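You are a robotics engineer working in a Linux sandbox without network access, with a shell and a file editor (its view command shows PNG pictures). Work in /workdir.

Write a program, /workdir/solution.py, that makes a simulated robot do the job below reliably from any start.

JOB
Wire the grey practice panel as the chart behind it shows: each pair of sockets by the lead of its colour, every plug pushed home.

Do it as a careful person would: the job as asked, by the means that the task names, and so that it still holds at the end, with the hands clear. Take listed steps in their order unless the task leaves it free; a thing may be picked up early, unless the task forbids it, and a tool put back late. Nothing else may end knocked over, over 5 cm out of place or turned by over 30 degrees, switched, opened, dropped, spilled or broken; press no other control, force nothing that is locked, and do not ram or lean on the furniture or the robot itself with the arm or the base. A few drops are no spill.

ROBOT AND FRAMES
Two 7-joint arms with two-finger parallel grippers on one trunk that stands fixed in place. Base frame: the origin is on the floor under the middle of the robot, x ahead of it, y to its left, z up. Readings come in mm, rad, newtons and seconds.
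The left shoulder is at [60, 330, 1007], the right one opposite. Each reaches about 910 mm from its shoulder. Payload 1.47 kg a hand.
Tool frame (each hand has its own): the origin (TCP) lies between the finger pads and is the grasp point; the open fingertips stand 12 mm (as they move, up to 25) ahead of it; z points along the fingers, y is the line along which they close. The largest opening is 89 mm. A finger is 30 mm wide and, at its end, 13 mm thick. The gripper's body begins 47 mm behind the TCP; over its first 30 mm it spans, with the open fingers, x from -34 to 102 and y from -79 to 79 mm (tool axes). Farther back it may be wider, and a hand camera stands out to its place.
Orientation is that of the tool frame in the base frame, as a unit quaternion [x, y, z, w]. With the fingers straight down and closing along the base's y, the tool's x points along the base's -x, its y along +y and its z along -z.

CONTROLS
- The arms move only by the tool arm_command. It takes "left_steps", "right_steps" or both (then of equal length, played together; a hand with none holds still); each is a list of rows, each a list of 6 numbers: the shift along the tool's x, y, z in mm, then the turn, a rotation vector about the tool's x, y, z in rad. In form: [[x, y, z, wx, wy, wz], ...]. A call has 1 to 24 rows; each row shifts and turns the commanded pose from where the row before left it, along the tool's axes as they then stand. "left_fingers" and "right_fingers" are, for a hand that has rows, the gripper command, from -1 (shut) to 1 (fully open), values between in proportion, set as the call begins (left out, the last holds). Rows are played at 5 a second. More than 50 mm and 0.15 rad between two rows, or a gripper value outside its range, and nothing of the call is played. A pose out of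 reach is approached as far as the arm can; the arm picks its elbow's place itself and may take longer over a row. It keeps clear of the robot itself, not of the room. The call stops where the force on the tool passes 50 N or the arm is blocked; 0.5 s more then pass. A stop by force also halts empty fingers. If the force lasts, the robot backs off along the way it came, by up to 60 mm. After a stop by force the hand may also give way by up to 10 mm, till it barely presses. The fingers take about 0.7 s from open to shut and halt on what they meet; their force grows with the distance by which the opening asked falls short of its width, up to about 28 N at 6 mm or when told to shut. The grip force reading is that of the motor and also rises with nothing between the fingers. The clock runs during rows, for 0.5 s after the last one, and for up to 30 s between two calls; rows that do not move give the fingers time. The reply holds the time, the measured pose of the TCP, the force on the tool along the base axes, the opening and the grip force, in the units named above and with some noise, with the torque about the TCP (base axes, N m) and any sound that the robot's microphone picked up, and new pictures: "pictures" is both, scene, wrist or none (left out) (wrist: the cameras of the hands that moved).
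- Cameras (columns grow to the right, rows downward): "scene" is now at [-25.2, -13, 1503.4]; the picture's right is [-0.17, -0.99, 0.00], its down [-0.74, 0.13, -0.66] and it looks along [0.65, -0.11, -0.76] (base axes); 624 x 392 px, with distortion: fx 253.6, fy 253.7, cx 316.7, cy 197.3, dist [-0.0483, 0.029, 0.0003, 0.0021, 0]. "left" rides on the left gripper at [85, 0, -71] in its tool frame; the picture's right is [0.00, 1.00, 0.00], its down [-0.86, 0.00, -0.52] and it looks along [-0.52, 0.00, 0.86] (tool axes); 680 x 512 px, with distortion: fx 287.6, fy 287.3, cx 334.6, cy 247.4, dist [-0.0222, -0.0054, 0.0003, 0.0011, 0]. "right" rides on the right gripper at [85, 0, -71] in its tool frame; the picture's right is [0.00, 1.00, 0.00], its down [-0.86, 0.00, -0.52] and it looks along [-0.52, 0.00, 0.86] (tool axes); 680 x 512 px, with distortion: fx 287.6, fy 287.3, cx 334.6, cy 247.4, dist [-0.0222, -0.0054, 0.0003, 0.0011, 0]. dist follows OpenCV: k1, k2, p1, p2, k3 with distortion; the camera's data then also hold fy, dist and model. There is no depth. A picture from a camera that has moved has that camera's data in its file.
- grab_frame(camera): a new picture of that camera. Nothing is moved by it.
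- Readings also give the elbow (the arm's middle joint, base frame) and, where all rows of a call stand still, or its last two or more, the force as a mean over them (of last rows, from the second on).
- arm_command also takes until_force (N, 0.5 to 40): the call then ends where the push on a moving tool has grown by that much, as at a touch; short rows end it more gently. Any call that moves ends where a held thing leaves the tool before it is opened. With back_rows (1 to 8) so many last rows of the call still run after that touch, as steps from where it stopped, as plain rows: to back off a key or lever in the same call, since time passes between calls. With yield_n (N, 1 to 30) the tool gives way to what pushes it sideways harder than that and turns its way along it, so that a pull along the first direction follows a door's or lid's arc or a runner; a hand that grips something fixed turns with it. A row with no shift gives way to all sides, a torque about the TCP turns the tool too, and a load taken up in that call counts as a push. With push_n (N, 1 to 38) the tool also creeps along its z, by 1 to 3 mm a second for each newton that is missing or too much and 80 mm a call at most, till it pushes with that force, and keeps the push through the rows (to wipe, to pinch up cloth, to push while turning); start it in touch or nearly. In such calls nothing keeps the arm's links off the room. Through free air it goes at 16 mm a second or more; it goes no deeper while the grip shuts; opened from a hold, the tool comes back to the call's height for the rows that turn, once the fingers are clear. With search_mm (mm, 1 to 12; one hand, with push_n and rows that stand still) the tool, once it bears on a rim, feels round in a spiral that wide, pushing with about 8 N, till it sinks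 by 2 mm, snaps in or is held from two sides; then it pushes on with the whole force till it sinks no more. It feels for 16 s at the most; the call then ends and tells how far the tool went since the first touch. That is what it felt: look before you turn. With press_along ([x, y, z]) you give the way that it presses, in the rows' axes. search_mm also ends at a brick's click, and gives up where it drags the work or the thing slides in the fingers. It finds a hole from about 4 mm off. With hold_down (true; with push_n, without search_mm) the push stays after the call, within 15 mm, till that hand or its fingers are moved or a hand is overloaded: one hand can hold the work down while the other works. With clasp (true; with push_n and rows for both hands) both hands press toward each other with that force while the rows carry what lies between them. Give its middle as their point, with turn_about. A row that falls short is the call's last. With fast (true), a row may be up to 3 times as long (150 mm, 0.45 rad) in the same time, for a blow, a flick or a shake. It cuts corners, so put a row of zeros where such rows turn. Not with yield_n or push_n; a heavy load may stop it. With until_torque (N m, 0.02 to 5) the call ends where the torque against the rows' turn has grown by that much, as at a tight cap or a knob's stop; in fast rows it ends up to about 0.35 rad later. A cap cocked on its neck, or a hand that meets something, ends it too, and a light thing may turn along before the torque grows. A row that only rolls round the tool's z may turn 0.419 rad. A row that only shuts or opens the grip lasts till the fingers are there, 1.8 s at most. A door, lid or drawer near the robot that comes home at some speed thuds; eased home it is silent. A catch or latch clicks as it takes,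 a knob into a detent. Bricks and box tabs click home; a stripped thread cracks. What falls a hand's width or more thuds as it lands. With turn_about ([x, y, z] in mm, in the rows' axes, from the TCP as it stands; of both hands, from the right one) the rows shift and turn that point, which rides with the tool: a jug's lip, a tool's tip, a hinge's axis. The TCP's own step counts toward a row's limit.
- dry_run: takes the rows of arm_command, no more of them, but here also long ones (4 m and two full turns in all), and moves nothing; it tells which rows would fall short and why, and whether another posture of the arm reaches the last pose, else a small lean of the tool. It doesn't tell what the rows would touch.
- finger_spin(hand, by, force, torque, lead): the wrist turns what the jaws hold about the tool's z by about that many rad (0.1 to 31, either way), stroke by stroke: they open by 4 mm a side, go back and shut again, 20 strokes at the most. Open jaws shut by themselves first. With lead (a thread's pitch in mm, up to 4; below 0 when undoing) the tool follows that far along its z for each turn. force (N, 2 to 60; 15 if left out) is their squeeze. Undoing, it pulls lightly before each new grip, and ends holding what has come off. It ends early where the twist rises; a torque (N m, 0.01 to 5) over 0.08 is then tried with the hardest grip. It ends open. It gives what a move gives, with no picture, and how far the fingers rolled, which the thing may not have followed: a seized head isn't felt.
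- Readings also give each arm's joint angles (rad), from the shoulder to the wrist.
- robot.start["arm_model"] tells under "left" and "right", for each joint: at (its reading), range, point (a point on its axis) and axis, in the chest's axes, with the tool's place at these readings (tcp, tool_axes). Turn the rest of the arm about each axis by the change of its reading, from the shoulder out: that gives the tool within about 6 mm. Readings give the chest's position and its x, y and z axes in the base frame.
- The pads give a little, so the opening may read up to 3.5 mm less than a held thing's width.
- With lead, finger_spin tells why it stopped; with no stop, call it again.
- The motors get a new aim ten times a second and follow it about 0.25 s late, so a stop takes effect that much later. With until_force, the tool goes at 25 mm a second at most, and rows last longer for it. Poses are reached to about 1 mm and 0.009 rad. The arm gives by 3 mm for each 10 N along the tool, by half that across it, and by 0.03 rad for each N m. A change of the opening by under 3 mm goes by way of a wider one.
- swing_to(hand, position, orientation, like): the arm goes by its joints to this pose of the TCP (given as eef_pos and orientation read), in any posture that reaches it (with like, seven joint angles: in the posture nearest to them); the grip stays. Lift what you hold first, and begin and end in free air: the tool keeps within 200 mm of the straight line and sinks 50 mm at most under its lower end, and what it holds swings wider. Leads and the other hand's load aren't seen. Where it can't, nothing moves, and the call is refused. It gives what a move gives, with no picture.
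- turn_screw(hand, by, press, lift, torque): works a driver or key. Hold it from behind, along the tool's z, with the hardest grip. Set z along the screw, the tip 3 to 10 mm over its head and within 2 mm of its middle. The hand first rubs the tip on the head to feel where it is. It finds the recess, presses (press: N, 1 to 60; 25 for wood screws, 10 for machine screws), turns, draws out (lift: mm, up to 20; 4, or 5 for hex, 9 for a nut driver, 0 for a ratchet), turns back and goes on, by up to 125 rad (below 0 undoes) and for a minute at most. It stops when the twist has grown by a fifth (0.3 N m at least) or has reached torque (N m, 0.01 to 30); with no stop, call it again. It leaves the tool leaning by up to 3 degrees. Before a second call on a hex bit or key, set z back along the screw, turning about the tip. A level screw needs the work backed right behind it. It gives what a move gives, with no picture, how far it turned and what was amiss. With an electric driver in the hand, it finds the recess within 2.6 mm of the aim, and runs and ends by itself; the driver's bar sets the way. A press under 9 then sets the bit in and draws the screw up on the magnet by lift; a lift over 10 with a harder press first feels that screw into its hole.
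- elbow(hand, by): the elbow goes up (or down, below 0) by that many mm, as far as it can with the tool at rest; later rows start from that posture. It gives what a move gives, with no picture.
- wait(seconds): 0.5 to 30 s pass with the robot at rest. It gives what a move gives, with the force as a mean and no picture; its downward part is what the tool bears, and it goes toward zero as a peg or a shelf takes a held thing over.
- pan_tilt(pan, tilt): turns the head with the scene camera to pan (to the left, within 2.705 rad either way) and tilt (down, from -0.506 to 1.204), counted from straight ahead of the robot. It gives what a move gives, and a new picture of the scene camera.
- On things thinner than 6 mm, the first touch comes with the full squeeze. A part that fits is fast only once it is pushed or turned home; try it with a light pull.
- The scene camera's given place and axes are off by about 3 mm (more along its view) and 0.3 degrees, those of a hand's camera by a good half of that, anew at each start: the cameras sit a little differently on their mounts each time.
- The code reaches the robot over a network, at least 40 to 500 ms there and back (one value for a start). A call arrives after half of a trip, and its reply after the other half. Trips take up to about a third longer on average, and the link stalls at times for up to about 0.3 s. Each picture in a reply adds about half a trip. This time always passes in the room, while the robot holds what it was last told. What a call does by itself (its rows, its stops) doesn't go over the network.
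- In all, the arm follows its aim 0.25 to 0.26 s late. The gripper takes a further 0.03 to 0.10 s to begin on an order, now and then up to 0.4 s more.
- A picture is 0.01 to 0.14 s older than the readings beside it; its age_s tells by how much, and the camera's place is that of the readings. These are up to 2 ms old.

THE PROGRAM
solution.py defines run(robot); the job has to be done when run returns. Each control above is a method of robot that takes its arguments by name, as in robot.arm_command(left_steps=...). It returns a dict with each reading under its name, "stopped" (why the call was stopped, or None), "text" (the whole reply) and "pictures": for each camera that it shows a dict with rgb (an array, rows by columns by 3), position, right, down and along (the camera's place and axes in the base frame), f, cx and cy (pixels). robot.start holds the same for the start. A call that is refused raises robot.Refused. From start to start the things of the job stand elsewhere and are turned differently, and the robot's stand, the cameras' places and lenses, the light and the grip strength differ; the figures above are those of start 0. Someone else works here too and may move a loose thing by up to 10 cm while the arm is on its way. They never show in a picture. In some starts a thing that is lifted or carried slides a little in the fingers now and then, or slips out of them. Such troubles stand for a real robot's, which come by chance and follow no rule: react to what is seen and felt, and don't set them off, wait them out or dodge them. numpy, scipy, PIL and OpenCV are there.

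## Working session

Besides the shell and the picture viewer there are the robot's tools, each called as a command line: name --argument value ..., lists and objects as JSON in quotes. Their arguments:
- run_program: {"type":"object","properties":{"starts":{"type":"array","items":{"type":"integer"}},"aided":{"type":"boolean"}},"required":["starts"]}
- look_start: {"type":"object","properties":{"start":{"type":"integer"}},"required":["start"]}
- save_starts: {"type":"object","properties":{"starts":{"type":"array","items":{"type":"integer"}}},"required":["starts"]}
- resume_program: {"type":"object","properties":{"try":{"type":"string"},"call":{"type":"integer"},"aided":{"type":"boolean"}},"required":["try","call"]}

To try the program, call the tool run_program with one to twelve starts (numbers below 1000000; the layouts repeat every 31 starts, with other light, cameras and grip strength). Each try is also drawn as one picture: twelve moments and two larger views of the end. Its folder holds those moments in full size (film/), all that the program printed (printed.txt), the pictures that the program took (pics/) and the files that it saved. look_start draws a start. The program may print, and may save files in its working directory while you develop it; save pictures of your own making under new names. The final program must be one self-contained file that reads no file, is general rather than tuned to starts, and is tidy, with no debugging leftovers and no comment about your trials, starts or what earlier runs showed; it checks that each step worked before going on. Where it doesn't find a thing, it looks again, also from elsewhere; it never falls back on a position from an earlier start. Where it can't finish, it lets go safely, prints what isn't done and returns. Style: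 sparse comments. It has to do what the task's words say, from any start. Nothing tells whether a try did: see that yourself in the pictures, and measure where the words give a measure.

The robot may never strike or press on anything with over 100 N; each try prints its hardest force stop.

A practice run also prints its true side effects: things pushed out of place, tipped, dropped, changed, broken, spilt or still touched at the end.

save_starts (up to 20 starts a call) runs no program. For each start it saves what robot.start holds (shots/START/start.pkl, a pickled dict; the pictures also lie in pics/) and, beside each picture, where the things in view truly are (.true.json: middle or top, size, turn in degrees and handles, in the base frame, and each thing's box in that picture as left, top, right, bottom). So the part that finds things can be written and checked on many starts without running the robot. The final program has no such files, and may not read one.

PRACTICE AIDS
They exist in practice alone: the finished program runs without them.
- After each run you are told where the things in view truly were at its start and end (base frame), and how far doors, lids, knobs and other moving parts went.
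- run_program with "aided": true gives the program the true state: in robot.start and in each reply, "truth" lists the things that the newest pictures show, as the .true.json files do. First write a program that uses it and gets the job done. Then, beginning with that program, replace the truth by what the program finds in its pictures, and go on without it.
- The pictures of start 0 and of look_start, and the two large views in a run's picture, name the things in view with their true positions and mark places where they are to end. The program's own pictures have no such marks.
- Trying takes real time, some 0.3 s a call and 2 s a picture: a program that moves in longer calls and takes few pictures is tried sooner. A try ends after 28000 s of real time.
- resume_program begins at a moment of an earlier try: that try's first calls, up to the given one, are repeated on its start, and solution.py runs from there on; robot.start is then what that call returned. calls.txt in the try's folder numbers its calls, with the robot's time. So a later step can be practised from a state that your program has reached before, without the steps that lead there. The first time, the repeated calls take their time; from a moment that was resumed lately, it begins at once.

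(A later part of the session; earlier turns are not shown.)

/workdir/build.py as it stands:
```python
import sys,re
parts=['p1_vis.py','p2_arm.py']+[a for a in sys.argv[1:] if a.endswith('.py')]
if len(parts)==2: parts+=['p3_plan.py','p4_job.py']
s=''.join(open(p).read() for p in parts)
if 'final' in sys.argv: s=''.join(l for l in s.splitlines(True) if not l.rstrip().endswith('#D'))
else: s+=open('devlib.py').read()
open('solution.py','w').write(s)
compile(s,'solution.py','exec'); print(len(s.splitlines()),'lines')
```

View /workdir/v/a.png

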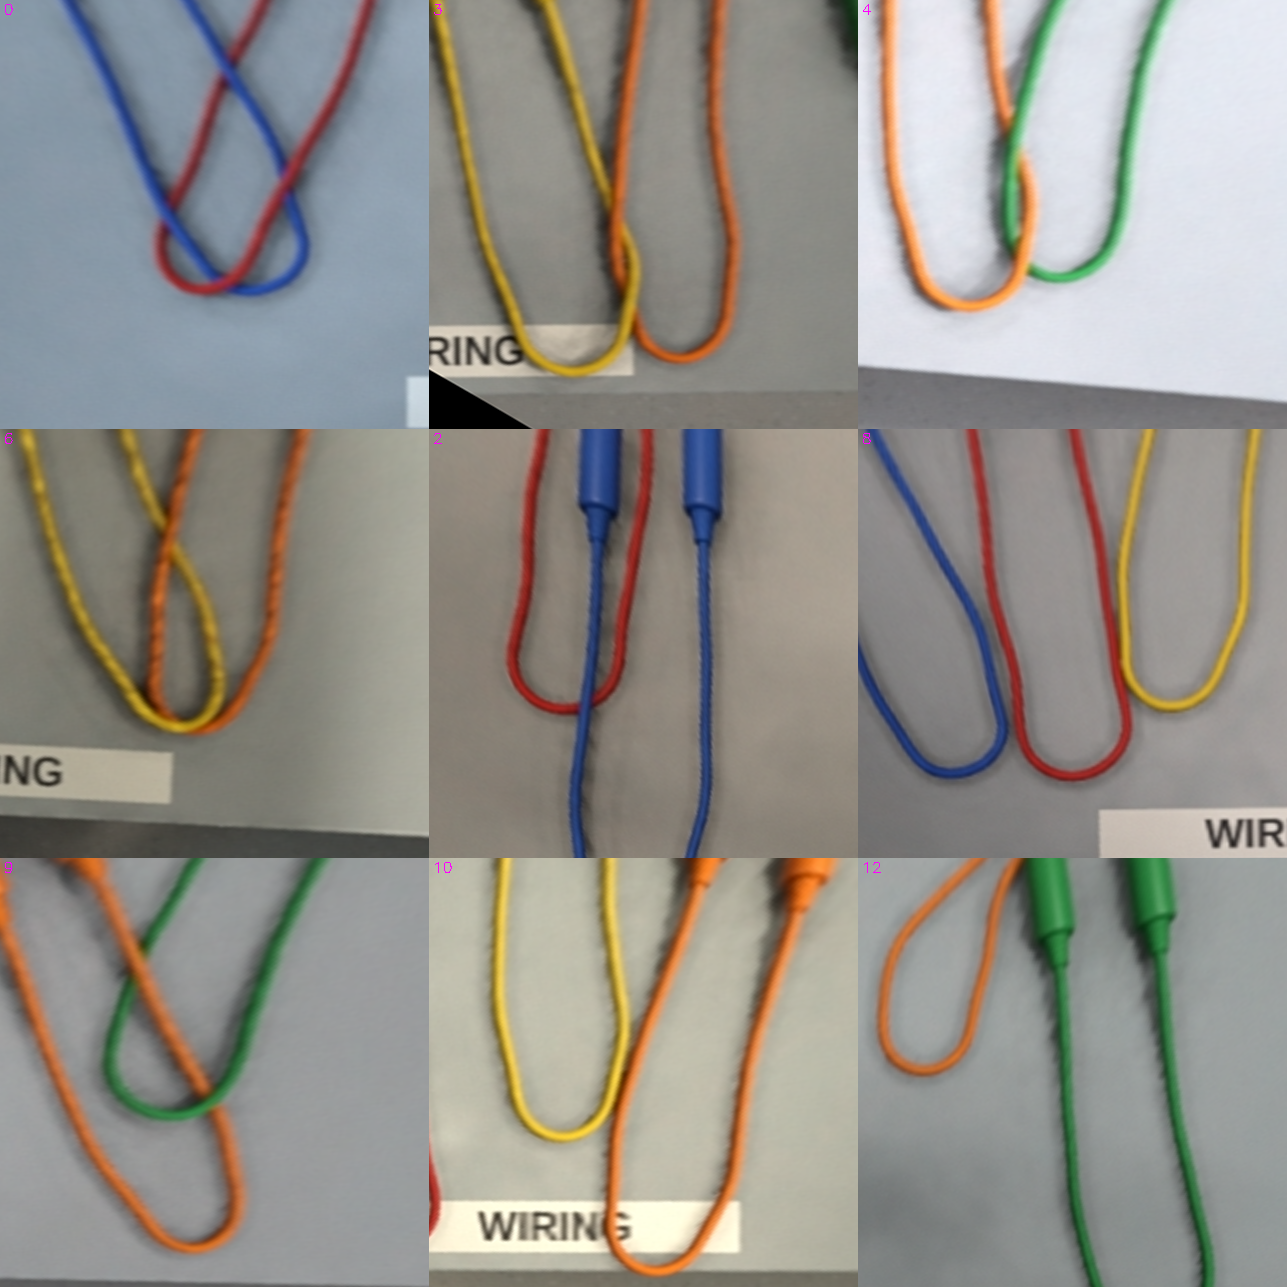

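```bash
cd /workdir && wc -l p*.py devlib.py build.py && cat p1_vis.py
```

```text
  603 p1_vis.py
  129 p2_arm.py
  239 p3_plan.py
  399 p4_job.py
    4 pv.py
   30 devlib.py
    8 build.py
 1412 total
"""Wires the practice panel as the chart behind it shows."""
import itertools

import cv2
import numpy as np
from scipy.optimize import least_squares, minimize
from scipy.spatial import cKDTree
from scipy.spatial.transform import Rotation

# Lengths are in mm and angles in degrees.
HUES = {'red': (-20, 11), 'orange': (11, 40), 'yellow': (40, 80),
        'green': (90, 170), 'blue': (195, 260)}
COLOURS = list(HUES)
UP = np.array([0., 0., 1.])

TABLE = 740.
PITCH = 66.
ROWS = ((0., 30.), (65., 96.))      # each row's set-back and socket height
STEPS = (66., 134.)
HALF_WIDTH, DEPTH = 180., 130.
DISC = 9.5
SOCKETS = [(row, col) for row in (0, 1) for col in range(5)]

BARREL, FRONT, REAR, TAIL, PIN = 6.5, 13., -19., -29., 29.      # along the plug, from its middle
CABLE, LENGTH = 1.75, 285.


def unit(v):
    return v / np.maximum(np.linalg.norm(v, axis=-1, keepdims=True), 1e-9)


def direction(heading, tilt=0.):
    a, b = np.broadcast_arrays(np.radians(heading), np.radians(tilt))
    return np.stack([np.cos(a) * np.cos(b), np.sin(a) * np.cos(b), np.sin(b)], -1)


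def heading_of(v):
    return np.degrees(np.arctan2(v[..., 1], v[..., 0]))


def wrap(angle):
    return (angle + 180) % 360 - 180


def grid(*axes):
    return np.stack(np.meshgrid(*axes, indexing='ij'), -1).reshape(-1, len(axes))


def bilinear(image, uv):
    h, w = image.shape
    u, v = np.clip(uv[..., 0], 0, w - 1.001), np.clip(uv[..., 1], 0, h - 1.001)
    i, j = v.astype(int), u.astype(int)
    a, b = v - i, u - j
    return ((image[i, j] * (1 - b) + image[i, j + 1] * b) * (1 - a)
            + (image[i + 1, j] * (1 - b) + image[i + 1, j + 1] * b) * a)


def grown(mask, radius):
    shape = cv2.getStructuringElement(cv2.MORPH_ELLIPSE, (2 * radius + 1,) * 2)
    return cv2.dilate(mask.astype(np.uint8), shape) > 0


def depth_inside(mask):
    return cv2.distanceTransform(mask.astype(np.uint8), cv2.DIST_L2, cv2.DIST_MASK_PRECISE)


class View:
    """A hand camera's picture, with its pixels sorted by lead colour."""

    def __init__(self, picture, tcp, axes, opening, mount=np.zeros(6)):
        self.given = (np.array(picture['position'], float),
                      np.array([picture['right'], picture['down'], picture['along']], float))
        self.focal = np.array([picture['f'], picture.get('fy', picture['f'])])
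        self.middle = np.array([picture['cx'], picture['cy']])
        self.dist = np.array(picture.get('dist', np.zeros(5)), float)
        self.tcp, self.tool = tcp, axes
        self.origin, self.axes = self.mounted(mount)
        rgb = np.asarray(picture['rgb'], np.float32)
        self.hidden = self.gripper_mask(rgb.shape[:2], opening)
        self.sort_colours(rgb)
        self.fields = {}

    def mounted(self, mount):
        """The camera's place and axes, given its mount's shift and turn in the tool frame."""
        turn = Rotation.from_rotvec(self.tool @ mount[3:], degrees=True).as_matrix()
        return self.given[0] + self.tool @ mount[:3], self.given[1] @ turn.T

    def gripper_mask(self, shape, opening):
        pad = grid((-15, 15), (0, 7), (-20, 25))
        finger = grid((-7, 7), (2, 14), (-20, 7))
        links = np.r_[grid((-8, 8), (4, 19), (-14, -12)), grid((-8, 8), (0, 32), (-40, -36))]
        mask = np.zeros(shape, np.uint8)
        for part, side in itertools.product((pad, finger, links), (-1, 1)):
            corners = ((part + [0, opening / 2, 0]) * [1, side, 1]) @ self.tool.T + self.tcp
            hull = cv2.convexHull(self.project(corners)[0].round().astype(np.int32))
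            cv2.fillConvexPoly(mask, hull, 1)
        mask[int(self.middle[1] + .7 * self.focal[1]):] = 1
        mask[[0, -1]] = mask[:, [0, -1]] = 1
        return grown(mask, 3)

    def sort_colours(self, rgb):
        lit = rgb[~self.hidden & (rgb.min(2) > 25) & (rgb.max(2) < 245)]
        rgb = cv2.GaussianBlur(rgb, (0, 0), .6) / np.median(lit / lit[:, 1:2], 0)
        hue, sat, value = cv2.split(cv2.cvtColor(rgb, cv2.COLOR_RGB2HSV))
        hue = np.where(hue > 330, hue - 360, hue)
        chroma = sat * value
        self.rgb, self.grey = rgb, rgb.mean(2)
        self.label = np.full(hue.shape, -1, np.int8)
        for k, (low, high) in enumerate(HUES.values()):
            own = (hue >= low) & (hue < high) & (sat > .22) & (chroma > 9)
            peak = cv2.dilate(np.where(own, sat, 0), np.ones((5, 5), np.uint8))
            own &= (peak > (.33 if COLOURS[k] == 'green' else .45)) & (sat > .55 * peak)
            _, blobs, stats, _ = cv2.connectedComponentsWithStats(own.astype(np.uint8))
            self.label[own & (stats[blobs, cv2.CC_STAT_AREA] >= 12)] = k
        self.coloured = grown(self.label >= 0, 1)
        shade = np.log(self.grey + 10)
        self.detail = np.clip(shade - cv2.GaussianBlur(shade, (0, 0), 2.5), -.15, .15)
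        self.detail[grown(self.coloured | self.hidden, 2)] = 0

    def project(self, points):
        q = (points - self.origin) @ self.axes.T
        depth = np.maximum(q[..., 2], 1.)
        x, y = np.clip(q[..., 0] / depth, -1.6, 1.6), np.clip(q[..., 1] / depth, -1.6, 1.6)
        k1, k2, p1, p2, k3 = self.dist
        r = x * x + y * y
        bent = np.stack([x * k + 2 * p1 * x * y + p2 * (r + 2 * x * x),
                         y * k + p1 * (r + 2 * y * y) + 2 * p2 * x * y], -1)
        return bent * self.focal + self.middle, depth

    def rays(self, uv):
        lens = np.diag([*self.focal, 1.])
        lens[:2, 2] = self.middle
        if not len(uv):
            return np.zeros((0, 3))
        flat = cv2.undistortPoints(np.array(uv, float).reshape(-1, 1, 2), lens, self.dist)
        return unit(np.c_[flat.reshape(-1, 2), np.ones(len(flat))] @ self.axes)

    def on_table(self, mask):
        """The pixels of a mask, and where their sight lines meet the table."""
        pixels = np.nonzero(mask)
        rays = self.rays(np.c_[pixels[1], pixels[0]])
        return pixels, self.origin + rays * (TABLE - self.origin[2]) / np.minimum(rays[:, 2:], -1e-3)

    def hide_tapes(self, tapes):
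        yellowish = np.isin(self.label, [COLOURS.index('yellow'), COLOURS.index('orange')])
        (rows, cols), spots = self.on_table(yellowish)
        for point, normal in tapes:
            on_tape = np.abs((spots - point) @ normal) < 7.5
            self.hidden[rows[on_tape], cols[on_tape]] = True
            self.label[rows[on_tape], cols[on_tape]] = -1

    def pixel(self, uv):
        h, w = self.label.shape
        return (np.clip(uv[..., 1] + .5, 0, h - 1).astype(int),
                np.clip(uv[..., 0] + .5, 0, w - 1).astype(int))

    def field(self, k):
        """Signed distance to a colour's outline (inside positive), and where it cannot be told."""
        if k not in self.fields:
            own = self.label == k
            signed = np.where(own, depth_inside(own) - .5, .5 - depth_inside(~own))
            unsure = self.hidden | grown((self.label >= 0) & ~own, 1)
            self.fields[k] = signed, unsure
        return self.fields[k]


class Panel:
    """The panel's pose; its own axes run into the sockets, to the left and up from its front foot."""

    def __init__(self, x, y, z, heading):
        self.origin = np.array([x, y, z], float)
        self.heading = heading
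        self.axes = np.array([direction(heading), direction(heading + 90), UP])

    def world(self, points):
        return np.asarray(points, float) @ self.axes + self.origin

    def local(self, points):
        return (points - self.origin) @ self.axes.T

    def socket(self, socket):
        row, col = socket
        return self.world([ROWS[row][0], PITCH * (2 - col), ROWS[row][1]])

    def floor(self, points, margin=0.):
        """Height of the table or the panel under the points."""
        q = self.local(points)
        over = (np.abs(q[..., 1]) < HALF_WIDTH + margin) & (q[..., 0] < DEPTH + margin)
        height = np.where(q[..., 0] > ROWS[1][0] - margin, STEPS[1],
                          np.where(q[..., 0] > -margin, STEPS[0], 0))
        return TABLE + height * over


def disc_contrast(view, centres, heading):
    """How much each place looks like a dark socket on a light face."""
    angle = np.radians(np.arange(0, 360, 30))[:, None]
    ring = np.cos(angle) * direction(heading + 90) + np.sin(angle) * UP
    shades, known = [], True
    for radius in (DISC - 2.2, DISC + 3):
        pixel = view.pixel(view.project(centres[:, None] + radius * ring)[0])
        shades.append(view.grey[pixel])
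        known = known & ~view.hidden[pixel] & ~view.coloured[pixel]
    contrast = (shades[1] - shades[0]) / (shades[1] + shades[0] + 8)
    return np.where(known, np.clip(contrast, -.3, .3) - .12, 0).sum(1) / (12 * .18)


def search_panel(views, xs, ys, headings):
    """The best of all poses on a grid, by the sockets that they would explain."""
    step = xs[1] - xs[0]
    pad = int(2.4 * PITCH / step)
    wide_x = xs[0] + step * np.arange(-pad, len(xs) + pad)
    wide_y = ys[0] + step * np.arange(-pad, len(ys) + pad)
    maps = []
    for _, height in ROWS:
        centres = grid(wide_x, wide_y, [TABLE + height])
        score = sum(np.maximum(disc_contrast(view, centres, np.mean(headings)), 0) for view in views)
        maps.append(score.reshape(len(wide_x), len(wide_y)) / len(views))
    best = (0, None)
    for heading in headings:
        total = 0
        for socket in SOCKETS:
            x, y, _ = Panel(xs[0], ys[0], 0, heading).socket(socket)
            i, j = round((x - wide_x[0]) / step), round((y - wide_y[0]) / step)
            total = total + maps[socket[0]][i:i + len(xs), j:j + len(ys)]
        i, j = np.unravel_index(total.argmax(), total.shape)
        if total[i, j] > best[0]:
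            best = (total[i, j], Panel(xs[i], ys[j], TABLE, heading))
    return best


def socket_rims(view, panel):
    """Sight lines to the sockets' rims, in camera axes, and the rims' middles in panel axes."""
    radii = np.linspace(DISC - 2.6, DISC + 3.4, 13)
    angle = np.radians(np.arange(0, 360, 15))[:, None]
    spokes = np.c_[0 * angle, np.cos(angle), np.sin(angle)]
    seats = panel.local(np.array([panel.socket(socket) for socket in SOCKETS]))
    uv = view.project(panel.world(seats[:, None, None] + spokes[:, None] * radii[:, None]))[0]
    shade = bilinear(view.grey, uv)
    dark, light = shade[..., :2].min(-1), shade[..., -2:].mean(-1)
    good = ~(view.hidden | view.coloured)[view.pixel(uv)].any(-1) & (light > 1.5 * dark + 4)
    share = np.clip((light[..., None] - shade) / np.maximum(light - dark, 1)[..., None], 0, 1)
    edge = radii[0] - .25 + .5 * share.sum(-1)
    rims = panel.world(seats[:, None] + spokes * edge[..., None])[good]
    return (rims - view.origin) @ view.axes.T, seats[np.nonzero(good)[0]]


def rim_misfit(origin, axes, panel, lines, seats, radius):
    eye = panel.local(origin) - seats
    ray = lines @ axes @ panel.axes.T
    return np.linalg.norm(eye - ray * (eye[:, :1] / ray[:, :1]), axis=1) - radius


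def fit_panel(views, panel, lift=4.):
    """Refines a pose on the sockets' rims; also tells how many rim points agree with it."""
    prior = pose = np.r_[panel.origin[:2], TABLE, panel.heading, DISC]
    for _ in range(3):
        rims = [socket_rims(view, Panel(*pose[:4])) for view in views]

        def misfit(p):
            return np.concatenate([rim_misfit(view.origin, view.axes, Panel(*p[:4]), *rim, p[4])
                                   for view, rim in zip(views, rims)]
                                  + [(p - prior) * [.1, .1, lift, .2, 2]])

        fit = least_squares(misfit, pose, loss='soft_l1', f_scale=.4)
        pose = fit.x
    return Panel(*pose[:4]), int((np.abs(fit.fun[:-5]) < 1).sum())


def fit_mount(views, panel):
    """How a camera really sits on its hand, from views of the panel at different hand turns."""
    rims = [socket_rims(view, fit_panel([view], panel, lift=.3)[0]) for view in views]

    def misfit(p):
        trial = Panel(*p[:4])
        return np.concatenate([rim_misfit(*view.mounted(p[5:]), trial, *rim, p[4])
                               for view, rim in zip(views, rims)]
                              + [p[5:8] / 1.5, p[8:] / .15, [10 * (p[2] - TABLE)]])

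    start = np.r_[panel.origin, panel.heading, DISC, np.zeros(6)]
    fit = least_squares(misfit, least_squares(misfit, start).x, loss='soft_l1', f_scale=.4)
    return fit.x[5:], Panel(*fit.x[:4]), float(np.median(np.abs(fit.fun)))


class Markings:
    """The print and the edges on the panel's tops, by which it is followed when plugs hide its sockets."""
    STEP = 1.5

    def __init__(self, views, panel):
        self.pattern = self.shown(views, panel, self.places(0))
        strong = np.abs(self.pattern) > np.quantile(np.abs(self.pattern), .8)
        self.spots, self.shades = self.places(0)[strong], self.pattern[strong]

    def places(self, margin):
        xs = self.STEP * np.arange(-3 - margin, 40 + margin)
        ys = self.STEP * np.arange(-117 - margin, 118 + margin)
        return np.stack([grid(back + xs, ys, [height]).reshape(len(xs), len(ys), 3)
                         for (back, _), height in zip(ROWS, STEPS)], 2)

    @staticmethod
    def shown(views, panel, places):
        points = panel.world(places)
        return np.mean([bilinear(view.detail, view.project(points)[0]) for view in views], 0).astype(np.float32)

    def likeness(self, views, panel):
        shades = self.shown(views, panel, self.spots)
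        return float(unit(shades) @ unit(self.shades * (shades != 0)))

    def follow(self, views, panel):
        def moved(p):
            return Panel(*panel.world([p[0], p[1], 0]), panel.heading + p[2] / 2)

        fit = minimize(lambda p: -self.likeness(views, moved(p)), np.zeros(3), method='Nelder-Mead',
                       options={'initial_simplex': np.r_[np.zeros((1, 3)), np.eye(3)], 'xatol': .1})
        return -fit.fun, moved(fit.x)

    def search(self, views, panel, margin=100):
        found, places = [], self.places(margin)
        for turn in np.arange(-39, 40, 1.5):
            turned = Panel(*panel.origin, panel.heading + turn)
            match = cv2.matchTemplate(self.shown(views, turned, places), self.pattern, cv2.TM_CCORR)
            shift = self.STEP * (np.array(np.unravel_index(match.argmax(), match.shape)) - margin)
            found.append((match.max(), Panel(*turned.world([*shift, 0]), turned.heading)))
        return self.follow(views, max(found, key=lambda match: match[0])[1])


def read_chart(view):
    """Each colour's lower and upper socket, from the chart's two rows of five dots."""
    dots, colours = [], []
    for k in range(len(COLOURS)):
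        inside = depth_inside((view.label == k) & ~view.hidden)
        cores = (inside >= 2.2) & (inside > .75 * cv2.dilate(inside, np.ones((9, 9), np.uint8)))
        _, _, stats, middles = cv2.connectedComponentsWithStats(cores.astype(np.uint8))
        small = middles[1:][stats[1:, cv2.CC_STAT_AREA] < 80]
        dots += list(small)
        colours += [k] * len(small)
    if len(dots) < 10:
        return None
    rays, colours = view.rays(dots), np.array(colours)
    flat = rays[:, 1:] / rays[:, :1]
    tree, rows = cKDTree(flat), []
    for a, b in itertools.permutations(range(len(flat)), 2):
        span = flat[a] - flat[b]
        if .25 < span[0] < 1.6 and abs(span[1]) < .15 * span[0]:
            off, row = tree.query(np.linspace(flat[a], flat[b], 5))
            if off.max() < .035 * span[0] and len(set(colours[row])) == 5:
                rows.append((off.max() / span[0], row))
    rows.sort(key=lambda found: found[0])
    for (_, lower), (_, upper) in itertools.permutations(rows, 2):
        rise = flat[upper] - flat[lower]
        width = flat[lower[0], 0] - flat[lower[4], 0]
        if (rise[:, 1] > .12 * width).all() and (np.abs(rise[:, 0]) < .15 * width).all():
            return {k: ((0, list(colours[lower]).index(k)), (1, list(colours[upper]).index(k)))
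                    for k in range(len(COLOURS))}
    return None


def find_tapes(views, panel):
    """The yellow lines on the table left and right of the panel, each as a point and its outward normal."""
    spots = np.concatenate([view.on_table(view.label == COLOURS.index('yellow'))[1] for view in views])
    local, tapes = panel.local(spots), []
    for side in (-1, 1):
        near = (np.abs(local[:, 1] - side * 330) < 170) & (np.abs(local[:, 0] + 50) < 220)
        best = (70, None)
        for heading in np.arange(-8, 8.1, .4):
            normal = direction(heading + 90)
            cells = np.unique(np.c_[spots[near] @ normal // 4, local[near, 0] // 4], axis=0)
            places, counts = np.unique(cells[:, 0], return_counts=True)
            counts = np.convolve(counts, [.5, 1, .5])[1:-1] if len(counts) else counts
            if len(counts) and counts.max() > best[0]:
                across = spots[near] @ normal
                on_line = np.abs(across - 4 * places[counts.argmax()] - 2) < 8
                best = (counts.max(), (normal * across[on_line].mean(), side * normal))
        if best[1]:
            tapes.append(best[1])
    return tapes


def outline_samples():
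    """Rows of: place along the plug, across it, round its rim, past its end; distance from its outline."""
    rows = [(s, 0, 0, 0, 3) for s in (9, 0, -9, -17)] + [(-34, 0, 0, 0, CABLE), (FRONT, 0, BARREL, 6, -3)]
    rows += [(REAR, side * 7.5, -2, -5, -3) for side in (-1, 1)]
    for off in (-1.2, 1.2):
        for side in (-1, 1):
            rows += [(s, side * (BARREL + off), 0, 0, -off) for s in (11, 4, -3, -10, -17)]
            rows.append((-27, side * (3 + off), 0, 0, -off))
        rows += [(FRONT, b, np.sqrt(BARREL ** 2 - b ** 2), off, -off) for b in (-3.5, 0, 3.5)]
    return np.array(rows, float).T


OUTLINE = outline_samples()


def outline_misfit(view, k, centre, axis, count=None):
    """Misfit of plugs' outlines to a colour's outline, and which of the samples can be judged."""
    along, across, rim, past, expected = OUTLINE[:, :count]
    sight = unit(centre - view.origin)
    side = unit(np.cross(axis, sight))
    ahead = np.cross(sight, side)
    facing = np.abs((axis * sight).sum(-1, keepdims=True))
    length = np.sqrt(1 - np.minimum(facing ** 2, 1))
    round_rim = np.cross(axis, side)
    round_rim = round_rim * np.sign((round_rim * ahead).sum(-1, keepdims=True))
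    basis = np.stack([axis, side, round_rim, ahead], -2)
    uv, depth = view.project(centre[..., None, :] + OUTLINE[:4, :count].T @ basis)

    # Seen from its end, the barrel covers some of what is behind it.
    cap = facing * np.sqrt(np.maximum(BARREL ** 2 - across ** 2, 0))
    covered = np.minimum(BARREL - np.abs(across), (along - REAR) * length + rim * facing + past + cap)
    expected = np.where(along <= REAR, np.clip(covered, expected, 3), expected)

    signed, unsure = view.field(k)
    distance = np.clip((bilinear(signed, uv) - .1) * depth / view.focal[0], -3, 3)
    return (distance - expected) * np.minimum(280 / depth, 1), ~unsure[view.pixel(uv)]


def outline_score(views, k, centre, axis, count=None, slack=2.5):
    """From 1 for a plug that fits every outline down to -1; unseen parts count for little."""
    total = weight = 0
    for view in views:
        misfit, known = outline_misfit(view, k, centre, axis, count)
        total = total + (known * (1 - 2 * np.minimum(misfit ** 2 / slack, 1))).sum(-1)
        weight = weight + (.25 + .75 * known).sum(-1)
    return total / weight


class Plug:
    def __init__(self, colour, centre, axis, score=0.):
        self.colour, self.centre, self.axis, self.score = colour, centre, axis, score
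        self.heading = float(heading_of(axis))
        self.tilt = float(np.degrees(np.arcsin(axis[2])))

    def merit(self):
        return self.score - .004 * abs(self.tilt)

    def at(self, along):
        return self.centre + np.multiply.outer(along, self.axis)

    def distance(self, points, back=TAIL):
        along = np.clip((points - self.centre) @ self.axis, back, FRONT)
        return np.linalg.norm(points - self.at(along), axis=-1)

    def refitted(self, views, hold=(.05,) * 5):
        """The pose that best fits the views; hold weighs moves ahead, aside and up, then turn and tilt."""
        left = direction(self.heading + 90)
        frame = np.array([self.axis, left, np.cross(self.axis, left)])

        def pose(p):
            return self.centre + p[..., :3] @ frame, unit(self.axis + p[..., 3:] @ frame[1:] / 20)

        def misfit(p):
            parts = [np.multiply(*outline_misfit(view, self.colour, *pose(p))) for view in views]
            return np.concatenate(parts, -1)

        p, stiffness = np.zeros(5), np.diag(np.square(hold))
        for _ in range(15):
            here, *near = misfit(p + np.r_[np.zeros((1, 5)), .3 * np.eye(5), -.3 * np.eye(5)])
            slopes = np.clip((np.array(near[:5]) - near[5:]) / .6, -2.5, 2.5)
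            weighted = slopes / (1 + (here / .9) ** 2)
            step = np.linalg.solve(weighted @ slopes.T + stiffness + .2 * np.eye(5),
                                   weighted @ here + stiffness @ p)
            p = p - np.clip(step, -2, 2)
            if np.abs(step).max() < .03:
                break
        centre, axis = pose(p)
        return Plug(self.colour, centre, axis, float(outline_score(views, self.colour, centre, axis)))


def dark_band(view, panel, socket, k, aside):
    """How much wider the dark band between a plug's front and its socket's rim looks than it should."""
    ahead, middle = panel.axes[0], panel.socket(socket)
    sight = unit(middle - view.origin)
    side = unit(np.cross(ahead, sight))
    top = np.cross(side, ahead) * -np.sign(np.cross(side, ahead) @ sight)
    barrel, disc = np.sqrt(np.square([BARREL, DISC]) - aside ** 2)
    due = (disc - barrel) * (sight @ ahead) / -(sight @ top)
    along = np.arange(-10, min(due, 9) + 6, .25)
    uv = view.project(middle + aside * side + barrel * top + np.outer(along, ahead))[0]
    if due > 7 or view.hidden[view.pixel(uv)].any() or view.label[view.pixel(uv[0])] != k:
        return None
    rgb = np.stack([bilinear(view.rgb[..., channel], uv) for channel in range(3)], -1)
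    colour = rgb[:12].mean(0)
    tint = colour - colour.mean()
    plug = rgb @ tint / (tint @ tint)
    rest = rgb - np.outer(plug, colour)
    face = rest.mean(1) / max(rest[-6:].mean(), 1) * (plug < .7)
    if plug[-8:].max() > .2 or rest.std(1).max() > .25 * tint.std():
        return None
    return float(.25 * (1 - np.clip(2 * plug - .5, 0, 1) - np.clip(2.5 * face - 1, 0, 1)).sum() - due)


def follow_cable(points, plug):
    """Places along the cable that leaves a plug, each with the way to it."""
    here, onward, way, places = plug.at(TAIL), -plug.axis, 0., []
    while way < LENGTH:
        ahead = (points - here) @ onward
        aside = np.linalg.norm((points - here - np.outer(ahead, onward)) * [1, 1, .7], axis=1)
        cost = np.where((ahead > 6) & (ahead < 50) & (aside < 4 + .5 * ahead), ahead + 3 * aside, np.inf)
        if not np.isfinite(cost).any():
            break
        step = points[np.linalg.norm(points - points[cost.argmin()], axis=1) < 4].mean(0) - here
        here, onward, way = here + step, unit(unit(step) + .3 * onward), way + np.linalg.norm(step)
        places.append((way, here))
    return places


def behind_panel(view, panel, points):
    on_the_way = points + np.array([12, 25, 45, 70, 100])[:, None, None] * unit(view.origin - points)
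    return (on_the_way[..., 2] < panel.floor(on_the_way, -3)).any(0)


def ridge(view, k):
    """Pixels on the middle lines of a colour's patches, with the patches' half widths."""
    inside = cv2.GaussianBlur(np.maximum(view.field(k)[0], 0), (0, 0), .8)
    found = []
    for axis in (0, 1):
        before, after = np.roll(inside, 1, axis), np.roll(inside, -1, axis)
        bend = 2 * inside - before - after
        rows, cols = np.nonzero((inside >= before) & (inside > after) & (bend > .15)
                                & (view.label == k) & ~view.hidden)
        uv = np.c_[cols, rows].astype(float)
        uv[:, 1 - axis] += ((after - before) / 2)[rows, cols] / bend[rows, cols]
        found.append(np.c_[uv, inside[rows, cols]][(rows + cols) % 2 == 0])
    found = np.concatenate(found)
    return found[:, :2], found[:, 2]


def trace_lead(views, panel, k, within):
    """Points on a lead's middle line that the views agree on, and its radius at each."""
    heights = np.arange(TABLE + 1, TABLE + 150, 1.)
    points, radii = [np.zeros((0, 3))], [np.zeros(0)]
    for view in views:
        uv, half = ridge(view, k)
        rays = view.rays(uv)
        rays, half = rays[rays[:, 2] < -.2], half[rays[:, 2] < -.2]
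        trial = view.origin + rays[:, None] * ((heights - view.origin[2]) / rays[:, 2:])[..., None]
        radius = half[:, None] * ((trial - view.origin) @ view.axes[2]) / view.focal[0]
        allowed = (heights > panel.floor(trial)) & within(trial) & (radius < 11)
        score, matches = -.008 * (trial[..., 2] - TABLE), 0
        for other in views:
            if other is not view:
                uv, depth = other.project(trial)
                signed, unsure = other.field(k)
                inside = bilinear(signed, uv)
                known = ~unsure[other.pixel(uv)]
                low = allowed & known & (heights < TABLE + 20) & (inside < -.5)
                known[low] = ~behind_panel(other, panel, trial[low])
                allowed &= ~known | (inside > -.8)
                matches = matches + known
                score = score + known * (1 + np.minimum(inside * depth / other.focal[0], radius + 1))
        score = np.where(allowed & (matches > 0), score, -9)
        rows = np.nonzero(score.max(1, initial=-9) > 0)[0]
        best = score[rows].argmax(1)
        points.append(trial[rows, best])
        radii.append(radius[rows, best])
    points, radii = np.concatenate(points), np.concatenate(radii)
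    if len(points) < 12:
        return points[:0], radii[:0]
    apart, near = cKDTree(points).query(points, 12)
    close = (apart < 5)[..., None]
    keep = close.sum((1, 2)) >= 4
    return ((points[near] * close).sum(1) / close.sum(1))[keep], radii[keep]


def plug_near(views, panel, k, seed):
    """The plug that best explains the outlines about a point; one lying flat is the likelier."""
    views = [view for view in views if not behind_panel(view, panel, seed[None])[0]]
    if len(views) < 2:
        return None
    turns = grid(np.arange(0, 360, 12.), [-70, -45, -25, -10, 0, 10, 25, 45, 70], np.arange(-15, 10, 4.))
    axes = direction(turns[:, 0], turns[:, 1])
    centres = seed - turns[:, 2:] * axes
    rough = outline_score(views, k, centres, axes, count=8, slack=12)
    fits = []
    for group in (turns[:, 1] == 0, turns[:, 1] != 0):
        likely = np.argsort(-rough - 9 * group)[:60]
        best = likely[outline_score(views, k, centres[likely], axes[likely], slack=8).argmax()]
        hold = (.05, .05, .05, .05, 1.5 if turns[best, 1] == 0 else .05)
        fits.append(Plug(k, centres[best], axes[best]).refitted(views, hold))
        if fits[0].score > .8:
            break
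    return max(fits, key=Plug.merit)


def find_plugs(views, panel, k, points, radii, count):
    """Up to count plugs of a colour, tried wherever its lead is as thick as a plug."""
    rank = np.where(radii > 3.4, 9 - np.abs(radii - BARREL), 0)
    plugs = []
    for _ in range(8):
        if not rank.any():
            break
        seed = points[rank.argmax()]
        rank[np.linalg.norm(points - seed, axis=1) < 12] = 0
        plug = plug_near(views, panel, k, seed)
        if plug and plug.merit() > .35 and plug.centre[2] > TABLE + 3:
            plugs.append(plug)
            if plug.merit() > .6:
                rank[plug.distance(points) < 11] = 0
    distinct = []
    for plug in sorted(plugs, key=Plug.merit, reverse=True):
        if all(other.distance(plug.centre) > 9 for other in distinct):
            distinct.append(plug)
    return distinct[:count]
```

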